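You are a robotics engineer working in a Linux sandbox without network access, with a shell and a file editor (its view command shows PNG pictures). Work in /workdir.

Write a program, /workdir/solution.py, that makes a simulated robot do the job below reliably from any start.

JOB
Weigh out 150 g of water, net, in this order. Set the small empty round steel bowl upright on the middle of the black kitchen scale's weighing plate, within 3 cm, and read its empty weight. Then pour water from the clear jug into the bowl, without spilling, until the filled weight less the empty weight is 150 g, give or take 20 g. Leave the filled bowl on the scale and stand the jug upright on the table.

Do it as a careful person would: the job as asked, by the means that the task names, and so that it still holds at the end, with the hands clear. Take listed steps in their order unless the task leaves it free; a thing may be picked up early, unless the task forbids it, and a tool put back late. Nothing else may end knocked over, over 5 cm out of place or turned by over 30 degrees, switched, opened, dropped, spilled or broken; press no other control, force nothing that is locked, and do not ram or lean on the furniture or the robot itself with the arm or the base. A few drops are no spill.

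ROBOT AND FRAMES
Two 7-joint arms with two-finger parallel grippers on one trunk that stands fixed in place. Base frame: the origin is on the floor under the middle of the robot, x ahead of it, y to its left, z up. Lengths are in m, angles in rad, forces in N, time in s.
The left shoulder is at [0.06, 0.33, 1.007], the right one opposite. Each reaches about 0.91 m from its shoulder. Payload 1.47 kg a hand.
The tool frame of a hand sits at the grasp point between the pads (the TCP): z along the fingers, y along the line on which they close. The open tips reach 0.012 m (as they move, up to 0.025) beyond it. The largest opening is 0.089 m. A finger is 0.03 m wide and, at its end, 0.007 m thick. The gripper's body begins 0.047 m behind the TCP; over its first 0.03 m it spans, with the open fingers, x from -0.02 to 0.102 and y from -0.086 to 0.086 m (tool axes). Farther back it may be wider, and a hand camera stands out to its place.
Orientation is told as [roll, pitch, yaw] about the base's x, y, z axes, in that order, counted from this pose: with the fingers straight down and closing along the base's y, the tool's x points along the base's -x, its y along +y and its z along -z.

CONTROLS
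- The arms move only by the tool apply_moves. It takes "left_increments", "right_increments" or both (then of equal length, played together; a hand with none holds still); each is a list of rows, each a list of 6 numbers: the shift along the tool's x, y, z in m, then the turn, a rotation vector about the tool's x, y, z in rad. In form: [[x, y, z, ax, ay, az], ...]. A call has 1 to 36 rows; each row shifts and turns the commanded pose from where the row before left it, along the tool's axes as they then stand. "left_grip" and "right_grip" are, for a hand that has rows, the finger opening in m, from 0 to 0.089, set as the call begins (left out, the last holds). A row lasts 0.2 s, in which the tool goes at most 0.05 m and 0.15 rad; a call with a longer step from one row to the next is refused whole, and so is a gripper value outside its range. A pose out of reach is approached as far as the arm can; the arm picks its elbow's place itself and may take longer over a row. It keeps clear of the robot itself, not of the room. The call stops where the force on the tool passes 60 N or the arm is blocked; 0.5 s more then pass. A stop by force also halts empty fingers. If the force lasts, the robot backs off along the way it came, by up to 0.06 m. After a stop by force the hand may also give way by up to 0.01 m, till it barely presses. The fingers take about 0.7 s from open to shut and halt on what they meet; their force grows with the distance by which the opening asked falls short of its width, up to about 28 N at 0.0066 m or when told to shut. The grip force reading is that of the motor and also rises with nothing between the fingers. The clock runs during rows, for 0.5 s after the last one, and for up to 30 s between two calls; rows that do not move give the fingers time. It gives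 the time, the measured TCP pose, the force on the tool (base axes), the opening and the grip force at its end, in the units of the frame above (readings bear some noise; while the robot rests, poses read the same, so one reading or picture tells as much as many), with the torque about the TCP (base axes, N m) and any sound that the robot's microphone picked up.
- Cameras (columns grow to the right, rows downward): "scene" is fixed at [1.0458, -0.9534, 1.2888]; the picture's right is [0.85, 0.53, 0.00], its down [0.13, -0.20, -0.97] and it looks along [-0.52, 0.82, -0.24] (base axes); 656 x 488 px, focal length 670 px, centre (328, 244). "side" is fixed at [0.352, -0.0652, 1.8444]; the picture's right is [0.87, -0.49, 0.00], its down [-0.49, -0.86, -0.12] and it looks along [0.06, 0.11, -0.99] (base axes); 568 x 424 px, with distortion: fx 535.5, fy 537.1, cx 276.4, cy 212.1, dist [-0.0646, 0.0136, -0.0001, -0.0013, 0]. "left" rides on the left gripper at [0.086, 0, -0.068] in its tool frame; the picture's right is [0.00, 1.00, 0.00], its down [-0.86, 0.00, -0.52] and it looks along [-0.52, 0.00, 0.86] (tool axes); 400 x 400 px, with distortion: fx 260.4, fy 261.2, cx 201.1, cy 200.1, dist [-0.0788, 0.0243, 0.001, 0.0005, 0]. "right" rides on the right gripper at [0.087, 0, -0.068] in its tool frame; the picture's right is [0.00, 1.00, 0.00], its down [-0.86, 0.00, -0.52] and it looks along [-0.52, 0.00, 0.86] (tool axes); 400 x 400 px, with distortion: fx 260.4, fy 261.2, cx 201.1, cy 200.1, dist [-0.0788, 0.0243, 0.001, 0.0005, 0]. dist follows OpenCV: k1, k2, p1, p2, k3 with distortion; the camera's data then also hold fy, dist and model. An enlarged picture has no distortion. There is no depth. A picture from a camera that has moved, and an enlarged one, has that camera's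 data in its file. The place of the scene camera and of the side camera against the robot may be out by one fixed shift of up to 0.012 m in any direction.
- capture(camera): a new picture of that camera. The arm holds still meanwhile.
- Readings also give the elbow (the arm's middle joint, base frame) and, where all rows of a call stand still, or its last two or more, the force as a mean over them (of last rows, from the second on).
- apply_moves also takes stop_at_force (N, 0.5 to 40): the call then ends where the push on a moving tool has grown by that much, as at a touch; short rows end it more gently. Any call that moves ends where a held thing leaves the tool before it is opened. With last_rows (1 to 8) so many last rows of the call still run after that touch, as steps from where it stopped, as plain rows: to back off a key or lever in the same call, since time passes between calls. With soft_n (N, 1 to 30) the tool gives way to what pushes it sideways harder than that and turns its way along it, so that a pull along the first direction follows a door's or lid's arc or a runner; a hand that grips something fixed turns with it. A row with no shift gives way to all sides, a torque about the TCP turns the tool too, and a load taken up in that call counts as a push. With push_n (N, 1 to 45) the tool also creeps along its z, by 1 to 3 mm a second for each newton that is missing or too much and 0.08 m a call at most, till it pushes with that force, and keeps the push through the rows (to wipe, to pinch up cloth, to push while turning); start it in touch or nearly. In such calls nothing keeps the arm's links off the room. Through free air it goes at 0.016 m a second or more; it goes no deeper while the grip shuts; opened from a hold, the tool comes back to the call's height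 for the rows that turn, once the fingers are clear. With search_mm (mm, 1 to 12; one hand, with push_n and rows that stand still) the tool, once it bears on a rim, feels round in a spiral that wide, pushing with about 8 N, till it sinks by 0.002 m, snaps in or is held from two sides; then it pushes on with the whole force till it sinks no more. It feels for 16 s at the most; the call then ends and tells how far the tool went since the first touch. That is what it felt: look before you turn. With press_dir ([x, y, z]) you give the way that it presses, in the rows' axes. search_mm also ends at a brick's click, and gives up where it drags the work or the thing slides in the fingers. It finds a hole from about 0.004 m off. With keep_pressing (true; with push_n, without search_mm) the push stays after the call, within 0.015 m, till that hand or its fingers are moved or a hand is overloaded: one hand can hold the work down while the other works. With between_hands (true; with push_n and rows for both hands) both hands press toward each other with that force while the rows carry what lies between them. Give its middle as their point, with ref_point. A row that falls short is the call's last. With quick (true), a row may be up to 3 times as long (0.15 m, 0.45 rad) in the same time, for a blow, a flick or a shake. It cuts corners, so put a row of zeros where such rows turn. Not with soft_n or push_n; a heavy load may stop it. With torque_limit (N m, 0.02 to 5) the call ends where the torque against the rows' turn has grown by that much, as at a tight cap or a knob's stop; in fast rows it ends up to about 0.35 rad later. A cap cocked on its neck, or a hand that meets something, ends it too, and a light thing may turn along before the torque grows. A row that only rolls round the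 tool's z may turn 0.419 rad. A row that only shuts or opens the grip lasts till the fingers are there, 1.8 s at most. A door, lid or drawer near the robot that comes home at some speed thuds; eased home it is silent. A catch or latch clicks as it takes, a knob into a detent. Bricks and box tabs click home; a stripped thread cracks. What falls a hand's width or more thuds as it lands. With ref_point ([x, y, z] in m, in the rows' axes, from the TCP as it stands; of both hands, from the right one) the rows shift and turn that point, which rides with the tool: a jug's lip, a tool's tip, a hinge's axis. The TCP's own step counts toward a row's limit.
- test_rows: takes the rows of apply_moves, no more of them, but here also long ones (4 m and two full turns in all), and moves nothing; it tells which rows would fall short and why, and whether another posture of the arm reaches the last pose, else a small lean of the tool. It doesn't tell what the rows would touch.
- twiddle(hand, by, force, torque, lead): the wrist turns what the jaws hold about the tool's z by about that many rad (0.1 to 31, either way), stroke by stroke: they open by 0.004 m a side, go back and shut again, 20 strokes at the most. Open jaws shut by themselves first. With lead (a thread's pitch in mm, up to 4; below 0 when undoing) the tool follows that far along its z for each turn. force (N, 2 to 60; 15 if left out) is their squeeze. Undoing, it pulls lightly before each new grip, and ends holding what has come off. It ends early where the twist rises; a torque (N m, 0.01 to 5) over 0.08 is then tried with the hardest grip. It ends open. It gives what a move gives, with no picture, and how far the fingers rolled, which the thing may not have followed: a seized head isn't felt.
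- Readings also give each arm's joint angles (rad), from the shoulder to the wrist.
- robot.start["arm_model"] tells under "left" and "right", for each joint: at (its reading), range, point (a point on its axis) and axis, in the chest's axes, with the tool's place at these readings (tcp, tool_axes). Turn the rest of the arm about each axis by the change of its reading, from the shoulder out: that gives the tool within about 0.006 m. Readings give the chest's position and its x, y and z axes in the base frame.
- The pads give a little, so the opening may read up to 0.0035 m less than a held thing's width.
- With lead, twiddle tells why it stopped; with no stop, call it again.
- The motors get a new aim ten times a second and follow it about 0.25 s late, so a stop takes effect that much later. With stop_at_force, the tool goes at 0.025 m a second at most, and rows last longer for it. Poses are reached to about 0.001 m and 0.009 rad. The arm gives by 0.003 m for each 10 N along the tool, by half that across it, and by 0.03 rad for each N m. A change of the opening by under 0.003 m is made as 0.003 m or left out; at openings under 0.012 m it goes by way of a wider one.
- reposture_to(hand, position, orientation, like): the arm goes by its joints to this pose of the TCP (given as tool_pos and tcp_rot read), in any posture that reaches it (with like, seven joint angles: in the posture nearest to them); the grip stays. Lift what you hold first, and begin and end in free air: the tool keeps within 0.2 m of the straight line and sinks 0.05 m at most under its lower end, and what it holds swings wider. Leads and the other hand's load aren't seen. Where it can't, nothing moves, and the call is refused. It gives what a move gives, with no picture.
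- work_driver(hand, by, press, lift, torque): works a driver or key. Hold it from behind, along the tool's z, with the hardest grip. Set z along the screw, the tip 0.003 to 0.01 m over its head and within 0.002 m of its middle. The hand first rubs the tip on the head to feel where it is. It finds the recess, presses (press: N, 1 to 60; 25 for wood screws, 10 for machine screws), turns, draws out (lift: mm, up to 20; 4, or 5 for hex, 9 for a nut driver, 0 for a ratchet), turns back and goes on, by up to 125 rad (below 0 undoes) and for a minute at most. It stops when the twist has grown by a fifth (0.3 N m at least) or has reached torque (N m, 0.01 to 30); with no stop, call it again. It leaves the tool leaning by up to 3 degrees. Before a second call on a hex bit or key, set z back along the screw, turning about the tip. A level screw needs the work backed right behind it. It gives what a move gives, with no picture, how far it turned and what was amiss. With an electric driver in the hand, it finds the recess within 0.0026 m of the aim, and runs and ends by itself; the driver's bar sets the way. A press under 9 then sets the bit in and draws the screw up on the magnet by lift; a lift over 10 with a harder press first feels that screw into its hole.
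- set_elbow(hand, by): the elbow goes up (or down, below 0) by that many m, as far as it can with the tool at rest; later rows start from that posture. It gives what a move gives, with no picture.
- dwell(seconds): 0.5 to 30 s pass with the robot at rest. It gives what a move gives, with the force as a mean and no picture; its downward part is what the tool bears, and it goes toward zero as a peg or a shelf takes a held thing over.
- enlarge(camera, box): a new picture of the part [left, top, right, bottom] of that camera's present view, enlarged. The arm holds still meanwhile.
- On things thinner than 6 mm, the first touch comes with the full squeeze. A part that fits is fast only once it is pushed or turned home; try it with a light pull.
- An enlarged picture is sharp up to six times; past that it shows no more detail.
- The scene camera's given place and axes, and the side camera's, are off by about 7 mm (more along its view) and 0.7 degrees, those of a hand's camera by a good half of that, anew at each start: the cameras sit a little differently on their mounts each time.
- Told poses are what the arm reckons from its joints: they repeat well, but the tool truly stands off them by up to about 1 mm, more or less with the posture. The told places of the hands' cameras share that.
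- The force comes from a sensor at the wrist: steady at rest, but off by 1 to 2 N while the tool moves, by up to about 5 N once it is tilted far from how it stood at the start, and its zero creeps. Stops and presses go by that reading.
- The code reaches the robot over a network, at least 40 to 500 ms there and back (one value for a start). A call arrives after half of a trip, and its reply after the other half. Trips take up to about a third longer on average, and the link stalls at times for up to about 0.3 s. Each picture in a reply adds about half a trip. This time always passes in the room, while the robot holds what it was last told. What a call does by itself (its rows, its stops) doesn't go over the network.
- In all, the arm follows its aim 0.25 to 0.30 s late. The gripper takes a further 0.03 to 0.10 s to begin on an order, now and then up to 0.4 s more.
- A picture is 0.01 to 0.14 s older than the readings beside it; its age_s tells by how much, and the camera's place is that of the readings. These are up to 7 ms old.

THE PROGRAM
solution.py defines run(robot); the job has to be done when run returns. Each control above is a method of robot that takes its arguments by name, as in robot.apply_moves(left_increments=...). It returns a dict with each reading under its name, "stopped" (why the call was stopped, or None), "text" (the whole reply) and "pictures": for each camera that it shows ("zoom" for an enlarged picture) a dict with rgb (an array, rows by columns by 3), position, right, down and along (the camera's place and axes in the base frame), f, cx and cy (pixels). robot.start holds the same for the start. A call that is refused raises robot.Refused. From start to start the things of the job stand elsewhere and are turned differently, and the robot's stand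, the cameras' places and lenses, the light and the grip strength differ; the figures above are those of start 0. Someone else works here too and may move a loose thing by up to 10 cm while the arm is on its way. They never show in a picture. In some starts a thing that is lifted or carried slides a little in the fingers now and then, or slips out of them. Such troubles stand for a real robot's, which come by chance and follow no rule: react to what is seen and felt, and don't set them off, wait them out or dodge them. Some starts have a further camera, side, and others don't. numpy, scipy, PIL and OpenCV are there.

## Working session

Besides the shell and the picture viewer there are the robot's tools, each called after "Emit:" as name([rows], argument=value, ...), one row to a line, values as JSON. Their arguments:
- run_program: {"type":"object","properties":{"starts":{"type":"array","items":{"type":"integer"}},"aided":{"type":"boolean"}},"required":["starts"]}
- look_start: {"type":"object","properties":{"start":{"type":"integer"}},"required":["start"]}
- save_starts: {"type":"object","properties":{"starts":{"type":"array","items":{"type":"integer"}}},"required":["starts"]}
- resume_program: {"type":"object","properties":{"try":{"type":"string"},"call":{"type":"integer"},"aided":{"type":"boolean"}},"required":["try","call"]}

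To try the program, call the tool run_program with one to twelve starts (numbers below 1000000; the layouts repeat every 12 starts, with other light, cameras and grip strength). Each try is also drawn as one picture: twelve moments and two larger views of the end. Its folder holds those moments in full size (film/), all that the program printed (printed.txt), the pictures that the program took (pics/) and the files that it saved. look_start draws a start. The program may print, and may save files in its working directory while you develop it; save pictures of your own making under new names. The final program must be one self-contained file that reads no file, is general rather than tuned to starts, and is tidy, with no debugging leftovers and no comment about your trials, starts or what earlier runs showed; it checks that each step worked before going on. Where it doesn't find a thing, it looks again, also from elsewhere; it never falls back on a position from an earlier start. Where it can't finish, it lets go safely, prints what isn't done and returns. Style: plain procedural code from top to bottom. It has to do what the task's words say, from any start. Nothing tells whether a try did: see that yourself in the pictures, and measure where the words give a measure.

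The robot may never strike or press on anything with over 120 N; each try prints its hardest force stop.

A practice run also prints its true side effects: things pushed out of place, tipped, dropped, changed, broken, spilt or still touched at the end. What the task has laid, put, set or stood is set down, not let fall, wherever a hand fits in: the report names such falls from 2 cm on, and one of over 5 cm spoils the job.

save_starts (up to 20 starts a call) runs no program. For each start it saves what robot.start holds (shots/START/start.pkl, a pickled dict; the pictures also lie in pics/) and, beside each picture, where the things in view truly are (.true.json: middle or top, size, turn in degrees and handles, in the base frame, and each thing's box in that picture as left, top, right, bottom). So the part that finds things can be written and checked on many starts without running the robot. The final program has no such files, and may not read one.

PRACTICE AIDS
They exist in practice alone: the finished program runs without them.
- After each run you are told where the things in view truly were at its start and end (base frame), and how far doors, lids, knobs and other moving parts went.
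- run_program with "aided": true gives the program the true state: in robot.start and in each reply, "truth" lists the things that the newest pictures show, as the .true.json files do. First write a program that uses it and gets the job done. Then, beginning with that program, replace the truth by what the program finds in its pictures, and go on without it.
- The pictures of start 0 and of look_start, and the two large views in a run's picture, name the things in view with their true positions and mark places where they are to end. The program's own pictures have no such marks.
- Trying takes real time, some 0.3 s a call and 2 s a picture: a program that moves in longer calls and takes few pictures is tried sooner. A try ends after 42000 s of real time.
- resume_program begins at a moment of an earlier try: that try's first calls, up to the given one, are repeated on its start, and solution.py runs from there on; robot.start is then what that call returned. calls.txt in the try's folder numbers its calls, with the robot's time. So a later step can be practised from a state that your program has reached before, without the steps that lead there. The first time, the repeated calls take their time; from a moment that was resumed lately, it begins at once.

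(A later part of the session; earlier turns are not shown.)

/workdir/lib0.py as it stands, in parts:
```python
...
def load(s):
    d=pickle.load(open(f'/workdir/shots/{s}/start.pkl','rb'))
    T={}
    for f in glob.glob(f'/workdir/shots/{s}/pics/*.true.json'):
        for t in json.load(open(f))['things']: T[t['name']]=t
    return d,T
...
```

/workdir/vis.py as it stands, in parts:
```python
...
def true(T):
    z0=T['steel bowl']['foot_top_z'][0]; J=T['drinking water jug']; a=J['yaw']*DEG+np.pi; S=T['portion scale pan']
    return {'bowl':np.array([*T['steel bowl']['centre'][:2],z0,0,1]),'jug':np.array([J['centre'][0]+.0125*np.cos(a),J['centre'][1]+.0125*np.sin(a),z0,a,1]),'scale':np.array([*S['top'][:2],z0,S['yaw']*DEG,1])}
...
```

```bash
cd /workdir && cat src/d_task.py src/z_log.py src/x_dry.py; cat lg.sh
```

```text
# ---------------------------------------------------------------- the bowl

def feel_table(robot):
    """Touch a free spot between the things, and stand them all on the height that is felt."""
    for _ in range(ATTEMPTS):
        survey(robot, "scale", "bowl", "jug")
        feet, obstacles = np.array(list(places.values())), posts(*places)
        poses = [(np.array([x, y, table["height"] + SHUT_TIPS]), rot("z", yaw * DEG) @ DOWN)
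                 for x, y in itertools.product(*np.linspace(feet.min(0) + .02, feet.max(0) - .02, 10).T[:2])
                 for yaw in range(0, 360, 45)]
        hand, pose = min(itertools.product(SIDE, poses), key=lambda option: strain(*option, obstacles)
                         + .02 * abs(wrist_turn(*option) - state[option[0] + "_joint angles"][6]))
        LOG('feel',hand,pose[0],strain(hand,pose,obstacles))
        grip(robot, hand, 0)
        if (travel(robot, hand, shifted(pose, up=.16)) and probe(robot, hand, shifted(pose, up=.025))
                and lower_to_touch(robot, hand)):
            table["height"] = pose_in(state, hand)[0][2] - SHUT_TIPS
            LOG('felt',table["height"])
            for place in places.values():
                place[2] = table["height"]
            return
    raise RuntimeError("the table could not be felt")


def carry_bowl(robot):
    """One attempt to carry the bowl by its rim, low over the table, onto the middle of the plate."""
    way = route(places["bowl"][:2], places["scale"][:2], posts("jug"), posts("bowl"))
    hand, holds = plan_bowl(way)
    if not (travel(robot, hand, shifted(rim_pose(places["bowl"], *holds[0]), back=.06))
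            and confirm(robot, "bowl", hand) and not has_moved(robot, "jug")):
        return
    bowl = places["bowl"]
    pose = rim_pose(bowl, *holds[0])
    grip(robot, hand, .055)
    if (move(robot, hand, shifted(pose, back=.045)) and probe(robot, hand, pose)
            and .012 < grip(robot, hand, 0) < .026):
        lifted, halfway, over_plate = (
            rim_pose(np.r_[stop, table["height"] + SCALE_HEIGHT + .022, bowl[3:]], *hold)
            for stop, hold in zip([bowl[:2], *way[1:]], holds))
        if (move(robot, hand, lifted, speed=.06) and move(robot, hand, halfway, speed=.14)
                and move(robot, hand, over_plate, speed=.14) and not has_moved(robot, "scale")):
            places["bowl"] = np.r_[point_on(places["scale"], SCALE_HEIGHT * UP), bowl[3:]]
        elif holding(hand):
            move(robot, hand, halfway, speed=.14)
            move(robot, hand, lifted, speed=.14)
    let_go(robot, hand)


def put_bowl_on_scale(robot):
    survey(robot, "scale", "bowl", "jug")
    for _ in range(ATTEMPTS):
        scale, jug = places["scale"], places["jug"]
        if clearance(scale[:3], posts("jug")) < BOWL_RADIUS + .01:
            away = bearing(jug - scale)
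            spot = scale[:3] + rot("z", away) @ [max(apart(jug, scale), .2), 0, 0]
            shift_jug(robot, spot[:2], away + np.copysign(90 * DEG, wrap(jug[3] - away)))
        else:
            carry_bowl(robot)
        review(robot)
        LOG('bowl off',apart(places["bowl"], places["scale"]))
        if apart(places["bowl"], places["scale"]) < .017:
            return
    raise RuntimeError("the bowl would not go onto the middle of the plate")


# ---------------------------------------------------------------- the jug

# Holds on the jug's handle, as poses in the jug's axes.  From above, the fingertips brace against the
# jug's wall; the hook has one finger through the handle from the side, so that the jug hangs on it.
FROM_ABOVE = [(np.array([-.072, 0, .125]), rot("zy", [flip, -8 * DEG]) @ DOWN) for flip in (0, np.pi)]
HOOK = (np.array([-.094, .003, .105]), rot("x", -2 * DEG) @ np.array([[0, -1, 0], [0, 0, -1], [1, 0, 0.]]))
HOOK_YAW = 5 * DEG


def jug_pose(hold, where, yaw, tilt=0., point=(0, 0, 0)):
    """The tool's pose at which that point of the jug is `where`, the spout turned to `yaw`."""
    axes = rot("yz", [tilt, yaw])
    return where + places["jug"][4] * axes @ (hold[0] - point), axes @ hold[1]


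def shift_jug(robot, spot, yaw):
    """One attempt to take the jug, just clear of the table, to a spot and a heading."""
    obstacles = posts("bowl", "scale")
    jug = places["jug"]
    hold = min(FROM_ABOVE, key=lambda hold: strain("left", jug_pose(hold, jug[:3], jug[3]), obstacles)
               + strain("left", jug_pose(hold, np.r_[spot, jug[2]], yaw), obstacles))
    LOG('shift',spot,hold is FROM_ABOVE[1])
    if not (travel(robot, "left", jug_pose(hold, point_on(jug, (-.012, 0, .07)), jug[3]))
            and confirm(robot, "jug", "left")):
        return False
    jug = places["jug"]
    foot = point_on(jug, (.006, 0, 0))
    stops = zip([*route(foot[:2], spot, obstacles, posts("jug")), spot], [jug[3]] * 3 + [yaw])
    grip(robot, "left", .055)
    carried = (move(robot, "left", jug_pose(hold, point_on(jug, (-.012, 0, .055)), jug[3]))
               and probe(robot, "left", jug_pose(hold, point_on(jug, (-.012, 0, 0)), jug[3]))
               and grip(robot, "left", .032) < .036
               and move(robot, "left", jug_pose(hold, foot, jug[3]), speed=.02)
               and .016 < grip(robot, "left", 0) < .028
               and all(move(robot, "left", jug_pose(hold, np.r_[xy, foot[2] + .015], heading),
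                            speed=.12, about=-hold[0] @ hold[1]) for xy, heading in stops))
    if holding("left"):
        lower_to_touch(robot, "left")
    grip(robot, "left", .055)
    position, axes = pose_in(state, "left")
    spout = axes @ hold[1][0]
    places["jug"] = np.r_[(position - spout * hold[0][0] * jug[4])[:2], jug[2], bearing(spout), jug[4]]
    move(robot, "left", (position - .012 * spout + .14 * UP, axes), speed=.1)
    grip(robot, "left", WIDE)
    return carried and confirm(robot, "jug", "left")


def hook_jug(robot):
    """One attempt to put a finger through the jug's handle."""
    pose = jug_pose(HOOK, places["jug"][:3], places["jug"][3])
    grip(robot, "left", .034)
    if (travel(robot, "left", shifted(pose, up=.16, back=.045))
            and move(robot, "left", shifted(pose, up=.08, back=.045))
            and probe(robot, "left", shifted(pose, back=.045)) and not has_moved(robot, "jug")):
        if probe(robot, "left", pose):
            return True
        let_go(robot, "left")
    return False


def pouring_pose(yaw, tilt):
    """The lip a little short of the bowl's middle, and as low as the jug's wall over the rim allows."""
    slope = tilt + 4 * DEG
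    over_rim = (.054 * np.cos(slope) + .01) / np.sin(slope)
    lip = places["bowl"][:3] + places["bowl"][4] * rot("z", yaw) @ [-.04, 0, .072 + over_rim]
    return jug_pose(HOOK, lip, yaw, tilt, LIP)


def load_on(robot, hand):
    return -robot.dwell(seconds=1)[hand + "_ft_force"][2]


def pour(robot, empty):
    """Lift the hooked jug, tip it step by step until the scale shows the net weight, and stand it back."""
    jug = places["jug"]
    yaw = bearing(places["bowl"][:3] - SHOULDER["left"]) + 50 * DEG
    lip = jug[4] * (LIP - HOOK[0]) @ HOOK[1]
    lifted = jug_pose(HOOK, jug[:3] + .035 * UP, jug[3])
    beside = jug_pose(HOOK, places["bowl"][:3] + rot("z", yaw) @ [-.1, 0, .15], yaw, 15 * DEG, LIP)
    net = steady_weight(robot) - empty
    unloaded = load_on(robot, "left")
    if (not has_moved(robot, "bowl") and .007 < grip(robot, "left", 0) < .015
            and move(robot, "left", lifted, speed=.05)):
        first_drop = (85 - 6 * np.clip(load_on(robot, "left") - unloaded, 3, 9)) * DEG
        LOG('first drop',first_drop/DEG)
        tilt = first_drop - 10 * DEG
        if move(robot, "left", beside, speed=.1, turn=.3):
            while move(robot, "left", pouring_pose(yaw, tilt), speed=.08, turn=.25, about=lip, rest=4):
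                grams = weigh(robot)
                LOG('POUR %.1f'%(tilt/DEG), grams and grams-empty, state['clock'])
                if grams is None or grams - empty < net - 5 or tilt > first_drop + 24 * DEG:
                    break
                gain, net = grams - empty - net, grams - empty
                if net + .6 * gain >= NET - 3:
                    break
                tilt += np.clip((NET - net - gain) / 50, .4, 2.5) * DEG
            if holding("left"):
                move(robot, "left", pouring_pose(yaw, tilt - 15 * DEG), turn=.5, about=lip, rest=6)
                move(robot, "left", beside, speed=.1, turn=.4, about=lip)
        if holding("left"):
            move(robot, "left", lifted, speed=.1, turn=.4)
    let_go(robot, "left")


def fill_bowl(robot, empty, spot):
    """Bring the jug to a spot where it can be hooked, and pour until there is enough.  Gives the net weight."""
    for _ in range(ATTEMPTS):
        stand_by(robot, "right")
        ready = apart(places["jug"], spot) < .03 and abs(wrap(places["jug"][3] - HOOK_YAW)) < 12 * DEG
        if (ready or shift_jug(robot, spot, HOOK_YAW)) and hook_jug(robot):
            pour(robot, empty)
            net = steady_weight(robot) - empty
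            if net >= NET - TOLERANCE + 3:
                return net
        review(robot)
        if apart(places["bowl"], places["scale"]) > .024:
            put_bowl_on_scale(robot)
    raise RuntimeError("not enough water could be poured")


# ---------------------------------------------------------------- the job

def run(robot):
    state.update(robot.start)
    places.clear()
    table["height"] = TABLE_GUESS
    to_do = ["set the bowl on the scale", "read its empty weight", "pour the water", "check the bowl and the jug"]
    try:
        for hand in ("right", "left"):
            stand_by(robot, hand)
            mount_errors[hand] = mount_error(robot.capture(camera=hand)["pictures"][hand], pose_in(state, hand))
        LOG('mounts',mount_errors)
        feel_table(robot)
        survey(robot, "scale", "bowl", "jug")
        # The jug is hooked on the scale's near right, no farther out than the jug and the bowl stand now.
        spot = np.array([max(places["jug"][0], places["scale"][0] - .19),
                         max(places["bowl"][1] - .04, min(-.06, places["scale"][1] - .16))])

        put_bowl_on_scale(robot)
        to_do.pop(0)

        empty = steady_weight(robot)
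        if empty == 0:
            raise RuntimeError("the scale does not bear the bowl")
        print(f"The empty bowl weighs {empty} g.")
        to_do.pop(0)

        net = fill_bowl(robot, empty, spot)
        if net > NET + TOLERANCE:
            raise RuntimeError(f"{net} g went into the bowl, which is too much")
        to_do.pop(0)

        review(robot)
        if apart(places["bowl"], places["scale"]) > .03:
            raise RuntimeError("the bowl has left the middle of the plate")
        print(f"Done: the filled bowl weighs {empty + net} g, {net} g net, and the jug stands on the table.")
    except (RuntimeError, robot.Refused) as trouble:
        print(f"Stopped: {trouble}.  Not done: {'; '.join(to_do)}.")
        for hand in SIDE:
            let_go(robot, hand)
            stand_by(robot, hand)


# ======== DEV ONLY
import pickle, time
_log=open('log.txt','w'); TRUE={}
def LOG(*a): print(*a,file=_log,flush=True)
def true_place(n):
    t=TRUE[{'bowl':'steel bowl','jug':'drinking water jug','scale':'portion scale pan'}[n]]
    if n=='bowl': return np.array([*t['centre'][:2],t['foot_top_z'][0],0,1])
    if n=='scale': return np.array([*t['top'][:2],t['top'][2]-.018,t['yaw']*DEG,1])
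    a=t['yaw']*DEG+np.pi
    return np.array([t['centre'][0]+.0125*np.cos(a),t['centre'][1]+.0125*np.sin(a),t['foot_top_z'][0],a,1])
_n=[0]
def LOOKLOG(thing,guess,pictures,fits):
    _n[0]+=1
    try: T=true_place(thing)
    except KeyError: T=guess
    LOG('look',_n[0],thing,np.round(guess[:2],3).tolist(),' | '.join('%s %.2f %s y%.0f s%.2f'%(c[0],s,np.round((P-T)[:2]*1000).astype(int).tolist(),wrap(P[3]-T[3])/DEG,P[4]) for c,(s,P) in zip(pictures,fits)))
    pickle.dump((thing,guess,pictures,fits,T),open('look_%02d_%s.pkl'%(_n[0],thing),'wb'))
class Spy:
    def __init__(s,r): s.r=r; s.start=r.start; s.Refused=r.Refused; s.see(r.start); s.elb=0; s.t={}; s.text=''
    def see(s,r):
        out=''
        for t in r.get('truth',[]):
            o=TRUE.get(t['name']); TRUE[t['name']]=t; k='centre' if 'centre' in t else 'top'
            if o and t['name'] in('steel bowl','drinking water jug','portion scale pan') and (np.abs(np.subtract(o[k],t[k])).max()>.0015 or o.get('tilt')!=t.get('tilt')):
                out+=f" <{t['name'][-4:]} {t[k]} foot {t.get('foot_top_z',[0])[0]} yaw {t['yaw']} tilt {t.get('tilt')}>"
        return out
    def __getattr__(s,n):
        def f(**kw):
            t0=time.time(); r=getattr(s.r,n)(**kw); s.t[n]=s.t.get(n,0)+time.time()-t0; out=s.see(r)
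            if n in('apply_moves','reposture_to'):
                s.text=r['text']; h=kw['hand'] if 'hand' in kw else 'left' if 'left_increments' in kw else 'right'; s.elb=max(s.elb,r['left_elbow'][1])
                extra=[l[:90] for l in r['text'].split('\n') if not l.startswith(('clock','left_','right_','chest')) and 'allow a turn' not in l]
                LOG(h[0].upper() if 'hand' in kw else h[0],r['clock'],np.round(r[h+'_tool_pos'],3).tolist(),'F',r[h+'_ft_force'],'gap',r[h+'_finger_gap'],'q',np.round(r[h+'_joint angles'],1).tolist(),'e%.2f'%r[h+'_elbow'][1],'%.0fs'%(time.time()-t0),extra or '',out)
            elif out: LOG(n,out)
            return r
        return f
_run=run
def run(robot):
    t=time.time(); s=Spy(robot)
    _run(s); print('real %.0f s, elbow %.2f'%(time.time()-t,s.elb),{k:round(v) for k,v in s.t.items()},[l for l in s.text.split('\n') if 'so far' in l])
# dry run: never tilt far enough to pour
_pp=pouring_pose; _w=weigh; _k=[0]
def pouring_pose(yaw,tilt):
    _k[0]=150; return _pp(yaw,min(tilt,44*DEG))
def weigh(robot):
    g=_w(robot); return g and g+_k[0]
#!/bin/bash
grep -v '^display' $1/log.txt | sed -E "s/\['stopped in row [0-9]+ \((left|right) hand\): the force on the tool changed[^]]*\]/TOUCH/; s/'hardest press of base, trunk or arm so far: ([0-9]+) N', 'stops so far: ([0-9]+)'/PRESS\1-\2/; s/, /,/g; s/([[ ,-])0\./\1./g; s/ +/ /g"
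```

```bash
cd /workdir && ./lg.sh runs/015_start39 | tail -n +91 | cut -c1-260
```

```text
r 182.2 [.618,-.026,1.05] F [-.1,.0,.1] gap .0436 q [.4,.3,.1,1.4,.0,1.1,1.4] e-.27 2s 
R 184.2 [.36,-.381,1.21] F [-.2,.5,.4] gap .0436 q [-.6,-.6,.0,1.9,.5,1.8,1.6] e-.26 2s 
r 185.5 [.36,-.38,1.21] F [-.1,.5,.1] gap .0888 q [-.6,-.6,.0,1.9,.5,1.8,1.6] e-.26 1s 
look 31 bowl [.7,.043] l .54 [2,-3] y0 s0.98 | r .53 [1,5] y0 s1.01 | s .49 [11,22] y0 s1.01
look 32 jug [.461,.05] l .47 [-4,-1] y-1 s1.01 | r .51 [-1,5] y0 s1.00 | s .48 [5,26] y-2 s1.02
look 33 scale [.7,.043] l .24 [-23,1] y2 s0.99 | r .68 [-2,5] y1 s1.00 | s .60 [12,21] y-1 s1.02
bowl off .012375484296078433
R 193.3 [.62,-.247,1.12] F [-.1,.5,.1] gap .0888 q [.0,.3,.1,1.3,.1,1.5,2.0] e-.32 4s 
R 197.2 [.36,-.381,1.21] F [.0,.3,.4] gap .0888 q [-.7,-.6,.0,1.9,.5,1.8,1.6] e-.26 2s 
shift [ .50938016 -.11694925] False
L 202.0 [.533,.096,1.05] F [-.2,.5,.0] gap .0888 q [.3,.2,.1,1.5,.1,1.5,1.0] e0.29 6s 
l 203.5 [.533,.095,1.012] F [-.1,.5,.0] gap .0888 q [.3,.2,.1,1.6,.1,1.4,1.0] e0.29 2s 
look 34 jug [.462,.05] l .48 [-1,1] y-1 s1.00 | r .51 [0,6] y0 s1.00 | s .52 [4,29] y-2 s1.02
l 207.9 [.533,.095,1.012] F [-.1,.4,-.2] gap .0549 q [.3,.2,.1,1.6,.1,1.4,1.0] e0.29 5s 
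l 209.3 [.535,.097,.996] F [-.5,.2,-.1] gap .0549 q [.3,.2,.1,1.6,.1,1.3,1.0] e0.28 2s 
l 212.6 [.535,.097,.941] F [.0,.8,-.4] gap .0549 q [.3,.3,.1,1.8,.1,1.2,1.0] e0.28 4s 
l 213.9 [.535,.097,.941] F [.2,.9,-.2] gap .032 q [.3,.3,.1,1.8,.1,1.2,1.0] e0.28 2s 
l 216.0 [.52,.086,.941] F [.4,1.1,.4] gap .032 q [.4,.3,.1,1.8,.1,1.2,1.0] e0.28 3s < jug [.472,.054,.889] foot .816 yaw 33.0 tilt 0>
l 217.3 [.52,.086,.941] F [-.3,1.5,1.7] gap .0212 q [.4,.3,.1,1.8,.1,1.2,1.0] e0.28 2s 
l 218.6 [.519,.087,.955] F [-.5,-.1,-4.9] gap .0212 q [.4,.2,.1,1.8,.1,1.2,1.0] e0.28 2s < jug [.47,.054,.903] foot .829 yaw 33.0 tilt 1>
l 221.1 [.521,-.077,.956] F [.0,.1,-4.8] gap .0212 q [.6,.6,.2,1.3,.1,1.3,1.3] e0.22 5s < jug [.474,-.109,.899] foot .821 yaw 33.0 tilt 4>
l 223.0 [.57,-.077,.956] F [-.2,.0,-4.6] gap .0212 q [.6,.7,.1,1.0,.0,1.4,1.2] e0.20 4s < jug [.522,-.109,.898] foot .82 yaw 33.0 tilt 4>
l 224.5 [.58,-.099,.955] F [.0,.3,-5.9] gap .0212 q [.6,1.1,.2,.4,-.0,1.7,.9] e0.16 3s ['left hand out of reach,approached as far as the arm can: row 4 (row 4: the arm is stretch'] < jug [.524,-.114,.897] foot .819 yaw 14.0 tilt 4>
l 226.4 [.58,-.1,.951] F [.3,-.1,-4.8] gap .0212 q [.6,1.1,.1,.4,.0,1.7,.9] e0.16 4s TOUCH < jug [.525,-.114,.894] foot .815 yaw 14.0 tilt 4>
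l 227.7 [.578,-.099,.95] F [.1,.0,.0] gap .0553 q [.6,1.0,.1,.5,-.0,1.7,.9] e0.17 2s < jug [.523,-.115,.889] foot .816 yaw 13.0 tilt 0>
l 228.8 [.578,-.098,.957] F [-.1,.0,.0] gap .0553 q [.6,1.1,.1,.4,-.0,1.7,.9] e0.16 1s ['left hand out of reach,approached as far as the arm can: row 2 (row 2: the arm is stretch'] 
l 230.1 [.578,-.098,.958] F [.2,.2,-.2] gap .0888 q [.6,1.1,.1,.4,-.0,1.7,.9] e0.16 1s 
l 231.1 [.576,-.096,.964] F [.2,-.1,.1] gap .0888 q [.6,1.1,.1,.4,-.0,1.8,.9] e0.16 1s ['left hand out of reach,approached as far as the arm can: row 2 (row 2: the arm is stretch'] 
L 235.9 [.36,.15,1.2] F [.4,.0,-.3] gap .0888 q [.7,-.4,-.1,1.8,-.1,1.6,-2.5] e0.38 6s 
look 35 bowl [.693,.053] l .54 [2,-3] y0 s0.98 | r .49 [2,5] y0 s1.01 | s .51 [11,23] y0 s1.01
look 36 jug [.508,-.116] l .43 [-5,-3] y0 s1.00 | r .55 [-4,1] y0 s1.01 | s .59 [0,27] y1 s1.02
look 37 scale [.7,.043] l .35 [-7,-1] y1 s0.99 | r .59 [-1,5] y1 s1.01 | s .60 [12,21] y-1 s1.02
shift [ .50938016 -.11694925] False
REFUSED it found no way there; nothing moved
l 247.5 [.531,-.035,1.088] F [.5,.0,-.1] gap .0888 q [.7,.8,.0,.4,-.0,2.0,.0] e0.17 6s ['left hand out of reach,approached as far as the arm can: row 22 (row 22: the arm is stret'] 
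l 248.5 [.532,-.038,1.083] F [.4,.1,-.3] gap .0888 q [.7,.8,.0,.5,-.0,2.0,.1] e0.18 1s ['left hand out of reach,approached as far as the arm can: row 2 (row 2: the arm is stretch'] 
L 252.3 [.36,.15,1.2] F [.4,-.3,-.4] gap .0888 q [.8,-.5,-.1,1.8,-.2,1.6,-2.5] e0.39 5s 
look 38 bowl [.693,.053] l .53 [2,-3] y0 s0.98 | r .48 [1,5] y0 s1.01 | s .51 [13,23] y0 s1.00
look 39 jug [.507,-.119] l .42 [-4,-1] y-0 s0.99 | r .54 [-4,1] y0 s1.01 | s .58 [0,28] y1 s1.02
look 40 scale [.7,.043] l .35 [-7,-1] y1 s0.99 | r .59 [-2,5] y1 s1.01 | s .60 [12,21] y-1 s1.02
shift [ .50938016 -.11694925] False
REFUSED it found no way there; nothing moved
l 263.8 [.53,-.035,1.086] F [.6,.1,.1] gap .0888 q [.7,.9,-.1,.4,.0,2.0,.0] e0.17 6s ['left hand out of reach,approached as far as the arm can: row 22 (row 22: the arm is stret'] 
l 264.9 [.534,-.039,1.078] F [.1,.1,-.4] gap .0888 q [.7,.9,-.1,.4,.1,2.0,.1] e0.17 1s ['left hand out of reach,approached as far as the arm can: row 2 (row 2: the arm is stretch'] 
L 268.7 [.36,.15,1.2] F [.3,.0,-.3] gap .0888 q [.7,-.5,-.1,1.8,-.1,1.6,-2.5] e0.38 4s 
look 41 bowl [.693,.053] l .55 [2,-3] y0 s0.98 | r .48 [1,5] y0 s1.01 | s .51 [11,23] y0 s1.01
look 42 jug [.507,-.118] l .42 [-5,-3] y0 s1.00 | r .55 [-3,1] y0 s1.01 | s .59 [1,27] y1 s1.02
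look 43 scale [.7,.043] l .35 [-7,-1] y1 s0.99 | r .59 [0,5] y0 s1.00 | s .60 [12,21] y-1 s1.02
shift [ .50938016 -.11694925] False
REFUSED it found no way there; nothing moved
l 280.5 [.529,-.036,1.088] F [.6,.1,.5] gap .0888 q [.7,.9,.0,.3,-.0,2.1,.0] e0.17 6s ['left hand out of reach,approached as far as the arm can: row 22 (row 22: the arm is stret'] 
l 281.6 [.531,-.037,1.084] F [.0,.1,-.4] gap .0888 q [.7,.9,.0,.4,.0,2.0,.1] e0.17 2s ['left hand out of reach,approached as far as the arm can: row 2 (row 2: the arm is stretch'] 
L 285.4 [.36,.15,1.2] F [.5,-.2,-.4] gap .0888 q [.7,-.4,-.1,1.8,-.1,1.6,-2.5] e0.38 4s 
look 44 bowl [.693,.053] l .54 [2,-2] y0 s0.98 | r .49 [1,5] y0 s1.01 | s .51 [11,23] y0 s1.00
look 45 jug [.507,-.119] l .42 [-5,-2] y1 s1.00 | r .54 [-3,2] y-0 s1.01 | s .57 [1,26] y1 s1.02
look 46 scale [.7,.043] l .35 [-7,0] y1 s0.99 | r .59 [-1,5] y1 s1.00 | s .60 [12,21] y-1 s1.02
shift [ .50938016 -.11694925] False
REFUSED it found no way there; nothing moved
l 297.2 [.531,-.035,1.087] F [.3,.0,-.3] gap .0888 q [.7,.8,.0,.4,-.0,2.0,.0] e0.17 6s ['left hand out of reach,approached as far as the arm can: row 22 (row 22: the arm is stret'] 
l 298.6 [.535,-.04,1.079] F [.2,.0,.0] gap .0888 q [.7,.9,.0,.4,.0,2.0,.1] e0.17 2s ['left hand out of reach,approached as far as the arm can: row 2 (row 2: the arm is stretch'] 
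L 302.4 [.359,.15,1.2] F [.3,-.1,-.9] gap .0888 q [.8,-.5,-.1,1.8,-.2,1.6,-2.5] e0.39 4s 
look 47 bowl [.693,.053] l .53 [2,-3] y0 s0.98 | r .49 [1,5] y0 s1.01 | s .51 [13,23] y0 s1.00
look 48 jug [.507,-.118] l .41 [-5,-2] y0 s1.00 | r .53 [-4,1] y-0 s1.01 | s .58 [1,27] y1 s1.02
look 49 scale [.7,.043] l .35 [-7,0] y1 s0.99 | r .60 [-1,4] y1 s1.00 | s .60 [12,21] y-1 s1.02
shift [ .50938016 -.11694925] False
REFUSED it found no way there; nothing moved
l 314.1 [.529,-.035,1.087] F [.1,-.1,-.1] gap .0888 q [.7,.8,-.1,.4,.1,2.0,.0] e0.17 6s ['left hand out of reach,approached as far as the arm can: row 22 (row 22: the arm is stret'] 
l 315.2 [.531,-.037,1.083] F [.4,.1,-.2] gap .0888 q [.7,.9,-.1,.4,.1,2.0,.1] e0.17 2s ['left hand out of reach,approached as far as the arm can: row 2 (row 2: the arm is stretch'] 
L 318.9 [.36,.15,1.2] F [.8,.2,-.6] gap .0888 q [.7,-.5,-.1,1.8,-.1,1.6,-2.5] e0.39 4s 
look 50 bowl [.693,.053] l .54 [2,-3] y0 s0.98 | r .49 [1,6] y0 s1.01 | s .51 [11,23] y0 s1.01
look 51 jug [.506,-.118] l .43 [-5,-2] y-0 s1.00 | r .54 [-4,1] y-0 s1.01 | s .58 [1,26] y1 s1.02
look 52 scale [.7,.043] l .34 [-7,0] y1 s0.99 | r .59 [-1,5] y1 s1.00 | s .60 [12,21] y-1 s1.02
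shift [ .50938016 -.11694925] False
REFUSED it found no way there; nothing moved
l 330.6 [.53,-.035,1.087] F [.1,.1,-.2] gap .0888 q [.7,.9,.0,.3,-.0,2.1,.0] e0.17 7s ['left hand out of reach,approached as far as the arm can: row 22 (row 22: the arm is stret'] 
l 331.7 [.535,-.04,1.08] F [.2,-.2,-.1] gap .0888 q [.7,.9,.0,.4,.0,2.0,.1] e0.17 2s ['left hand out of reach,approached as far as the arm can: row 2 (row 2: the arm is stretch'] 
L 335.4 [.36,.15,1.2] F [.7,.1,-.3] gap .0888 q [.7,-.4,-.1,1.8,-.1,1.6,-2.5] e0.38 5s 
look 53 bowl [.693,.053] l .53 [2,-3] y0 s0.98 | r .49 [2,5] y0 s1.01 | s .51 [11,23] y0 s1.00
look 54 jug [.506,-.118] l .42 [-5,-3] y0 s1.00 | r .54 [-3,1] y-0 s1.01 | s .58 [1,27] y1 s1.02
look 55 scale [.7,.043] l .35 [-7,-1] y1 s0.99 | r .59 [-1,5] y1 s1.00 | s .60 [12,21] y-1 s1.02
shift [ .50938016 -.11694925] False
REFUSED it found no way there; nothing moved
l 347.2 [.531,-.034,1.087] F [.0,.1,-.2] gap .0888 q [.7,.9,.0,.4,-.0,2.1,.0] e0.17 7s ['left hand out of reach,approached as far as the arm can: row 22 (row 22: the arm is stret'] 
l 348.3 [.535,-.04,1.079] F [-.2,.2,-.3] gap .0888 q [.7,.9,.0,.4,.0,2.0,.1] e0.17 2s ['left hand out of reach,approached as far as the arm can: row 2 (row 2: the arm is stretch'] 
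L 352.1 [.36,.15,1.2] F [.1,.2,.1] gap .0888 q [.7,-.5,-.1,1.8,-.1,1.6,-2.5] e0.38 5s 
look 56 bowl [.693,.053] l .54 [2,-3] y0 s0.98 | r .49 [2,6] y0 s1.01 | s .51 [11,23] y0 s1.01
look 57 jug [.507,-.119] l .44 [-5,-2] y0 s1.00 | r .54 [-3,1] y0 s1.01 | s .57 [1,26] y1 s1.02
look 58 scale [.7,.043] l .34 [-7,-1] y1 s0.99 | r .59 [-1,5] y1 s1.00 | s .60 [12,21] y-1 s1.02
l 361.0 [.352,.15,1.25] F [.0,.1,-.2] gap .0888 q [.7,-.4,-.1,1.6,-.1,1.8,-2.5] e0.37 5s 
L 362.3 [.36,.15,1.2] F [.3,.2,-.3] gap .0888 q [.7,-.5,-.1,1.8,-.1,1.6,-2.5] e0.38 2s 
r 364.5 [.347,-.401,1.253] F [.2,.4,-.2] gap .0888 q [-.6,-.5,-.0,1.8,.5,1.9,1.6] e-.28 3s 
R 365.8 [.36,-.38,1.209] F [.2,.5,.0] gap .0888 q [-.6,-.6,.0,1.9,.5,1.8,1.6] e-.26 2s 
```

```bash
cd /workdir; ls runs; ls runs/015_start39
```

```text
003_start10
003_start8
004_start3
005_start5
006_start17
006_start5
007_start17
007_start5
008_start3
009_start3
010_start0
010_start11
010_start3
011_start0
011_start11
011_start17
012_start0
012_start11
012_start17
013_start0
013_start11
013_start4
014_start12
014_start13
014_start14
014_start15
014_start16
014_start18
014_start19
014_start20
014_start21
014_start22
014_start23
014_start29
015_start0
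015_start11
015_start20
015_start39
calls.txt
film
film.png
log.txt
look_01_scale.pkl
look_02_bowl.pkl
look_03_jug.pkl
look_04_scale.pkl
look_05_bowl.pkl
look_06_jug.pkl
look_07_scale.pkl
look_08_bowl.pkl
look_09_jug.pkl
look_10_bowl.pkl
look_11_jug.pkl
look_12_scale.pkl
look_13_scale.pkl
look_14_scale.pkl
look_15_scale.pkl
look_16_bowl.pkl
look_17_bowl.pkl
look_18_bowl.pkl
look_19_bowl.pkl
look_20_bowl.pkl
look_21_bowl.pkl
look_22_bowl.pkl
look_23_jug.pkl
look_24_scale.pkl
look_25_scale.pkl
look_26_scale.pkl
look_27_scale.pkl
look_28_bowl.pkl
look_29_jug.pkl
look_30_scale.pkl
look_31_bowl.pkl
look_32_jug.pkl
look_33_scale.pkl
look_34_jug.pkl
look_35_bowl.pkl
look_36_jug.pkl
look_37_scale.pkl
look_38_bowl.pkl
look_39_jug.pkl
look_40_scale.pkl
look_41_bowl.pkl
look_42_jug.pkl
look_43_scale.pkl
look_44_bowl.pkl
look_45_jug.pkl
look_46_scale.pkl
look_47_bowl.pkl
look_48_jug.pkl
look_49_scale.pkl
look_50_bowl.pkl
look_51_jug.pkl
look_52_scale.pkl
look_53_bowl.pkl
look_54_jug.pkl
look_55_scale.pkl
look_56_bowl.pkl
look_57_jug.pkl
look_58_scale.pkl
pics
printed.txt
solution.py
```

```bash
cd /workdir && cat lib0.py | head -40; python3 - <<'E'
import json,glob,os,numpy as np
rows=[]
for d in glob.glob('shots/*'):
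    s=int(os.path.basename(d)); T={}
    for f in glob.glob(d+'/pics/*.true.json'):
        j=json.load(open(f))
        for t in (j if isinstance(j,list) else j.get('things',j.get('truth',[]))): T[t['name']]=t
    b,j,p=T['steel bowl'],T['drinking water jug'],T['portion scale pan']
    rows.append((s%12,s,b['centre'][:2],j['centre'][:2],j['yaw'],p['top'][:2],p['yaw']))
for r in sorted(rows): print(r)
E
```

```text
import pickle, json, glob, numpy as np
def load(s):
    d=pickle.load(open(f'/workdir/shots/{s}/start.pkl','rb'))
    T={}
    for f in glob.glob(f'/workdir/shots/{s}/pics/*.true.json'):
        for t in json.load(open(f))['things']: T[t['name']]=t
    return d,T
import cv2
def project(p,X):
    d=np.asarray(X,float)-p['position']; z=d@p['along']
    x=(d@p['right'])/z; y=(d@p['down'])/z
    if 'dist' in p:
        k1,k2,p1,p2,k3=p['dist']; r2=x*x+y*y; g=1+k1*r2+k2*r2*r2+k3*r2**3
        x,y=x*g+2*p1*x*y+p2*(r2+2*x*x), y*g+p1*(r2+2*y*y)+2*p2*x*y
    return np.stack([p['cx']+p['f']*x,p['cy']+p.get('fy',p['f'])*y],-1)
def ray(p,u,v):
    if 'dist' in p:
        K=np.array([[p['f'],0,p['cx']],[0,p['fy'],p['cy']],[0,0,1]])
        x,y=cv2.undistortPoints(np.array([[[u,v]]],float),K,np.array(p['dist'],float))[0,0]
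    else: x,y=(u-p['cx'])/p['f'],(v-p['cy'])/p['f']
    return p['along']+x*p['right']+y*p['down']
def onz(p,u,v,z):
    d=ray(p,u,v); return p['position']+d*(z-p['position'][2])/d[2]
def ortho(p,z,x0,x1,y0,y1,res):
    xs=np.arange(x1,x0,-res); ys=np.arange(y1,y0,-res)
    X,Y=np.meshgrid(xs,ys,indexing='ij')
    uv=project(p,np.stack([X,Y,np.full_like(X,z)],-1)).astype(np.float32)
    return cv2.remap(p['rgb'],uv[...,0],uv[...,1],cv2.INTER_LINEAR)
def loadpic(f):
    p=json.load(open(f[:-4]+'.json'))
    p={k:(np.array(v) if isinstance(v,list) else v) for k,v in p.items()}
    p['rgb']=cv2.imread(f)[...,::-1].copy(); return p
(0, 0, [0.562, -0.163], [0.375, 0.116], -13.0, [0.582, 0.127], 5.0)
(0, 12, [0.562, -0.163], [0.375, 0.116], -13.0, [0.582, 0.127], 5.0)
(0, 24, [0.562, -0.163], [0.375, 0.116], -13.0, [0.582, 0.127], 5.0)
(0, 123456, [0.562, -0.163], [0.375, 0.116], -13.0, [0.582, 0.127], 5.0)
(1, 1, [0.637, -0.142], [0.407, 0.041], -69.0, [0.681, 0.15], -3.0)
(1, 13, [0.637, -0.142], [0.407, 0.041], -69.0, [0.681, 0.15], -3.0)
(1, 25, [0.637, -0.142], [0.407, 0.041], -69.0, [0.681, 0.15], -3.0)
(2, 2, [0.429, -0.094], [0.445, 0.124], 99.0, [0.629, 0.156], 5.0)
(2, 14, [0.429, -0.095], [0.445, 0.123], 99.0, [0.629, 0.156], 5.0)
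(2, 26, [0.429, -0.094], [0.445, 0.124], 99.0, [0.629, 0.156], 5.0)
(3, 3, [0.581, -0.273], [0.476, 0.057], 34.0, [0.701, 0.043], -6.0)
(3, 15, [0.581, -0.273], [0.476, 0.057], 34.0, [0.701, 0.043], -6.0)
(3, 27, [0.581, -0.273], [0.476, 0.057], 34.0, [0.701, 0.043], -6.0)
(3, 999999, [0.581, -0.273], [0.476, 0.057], 34.0, [0.701, 0.043], -6.0)
(4, 4, [0.463, -0.089], [0.395, 0.211], 170.0, [0.634, 0.154], -2.0)
(4, 16, [0.463, -0.089], [0.395, 0.211], 170.0, [0.634, 0.154], -2.0)
(4, 28, [0.463, -0.089], [0.395, 0.211], 170.0, [0.634, 0.154], -2.0)
(4, 1000, [0.463, -0.089], [0.395, 0.211], 170.0, [0.634, 0.154], -2.0)
(5, 5, [0.541, -0.253], [0.469, -0.031], -134.0, [0.679, 0.041], -3.0)
(5, 17, [0.541, -0.253], [0.469, -0.031], -134.0, [0.679, 0.041], -3.0)
(5, 29, [0.541, -0.253], [0.469, -0.031], -134.0, [0.679, 0.041], -3.0)
(5, 1001, [0.541, -0.253], [0.469, -0.031], -134.0, [0.679, 0.041], -3.0)
(5, 31337, [0.541, -0.253], [0.469, -0.031], -134.0, [0.679, 0.041], -3.0)
(6, 6, [0.561, -0.165], [0.422, 0.285], 3.0, [0.641, 0.247], 5.0)
(6, 18, [0.561, -0.165], [0.422, 0.285], 3.0, [0.641, 0.247], 5.0)
(6, 30, [0.561, -0.165], [0.422, 0.285], 3.0, [0.641, 0.247], 5.0)
(7, 7, [0.624, -0.151], [0.41, 0.205], -9.0, [0.64, 0.084], -4.0)
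(7, 19, [0.624, -0.151], [0.41, 0.205], -9.0, [0.64, 0.084], -4.0)
(7, 31, [0.624, -0.151], [0.41, 0.205], -9.0, [0.64, 0.084], -4.0)
(7, 70003, [0.624, -0.151], [0.41, 0.205], -9.0, [0.64, 0.084], -4.0)
(8, 8, [0.522, -0.128], [0.478, 0.139], -82.0, [0.648, 0.18], 5.0)
(8, 20, [0.522, -0.128], [0.477, 0.139], -82.0, [0.648, 0.18], 5.0)
(9, 9, [0.411, -0.21], [0.372, 0.039], -14.0, [0.59, 0.041], -5.0)
(9, 21, [0.411, -0.21], [0.372, 0.039], -14.0, [0.59, 0.041], -5.0)
(9, 500001, [0.411, -0.21], [0.372, 0.039], -14.0, [0.59, 0.041], -5.0)
(10, 10, [0.526, -0.224], [0.396, 0.218], 170.0, [0.663, 0.13], -4.0)
(10, 22, [0.526, -0.224], [0.396, 0.218], 170.0, [0.663, 0.13], -4.0)
(10, 5002, [0.526, -0.224], [0.396, 0.218], 170.0, [0.663, 0.13], -4.0)
(11, 11, [0.649, -0.062], [0.475, 0.151], 101.0, [0.643, 0.272], 6.0)
(11, 23, [0.649, -0.062], [0.476, 0.151], 101.0, [0.643, 0.272], 6.0)
```

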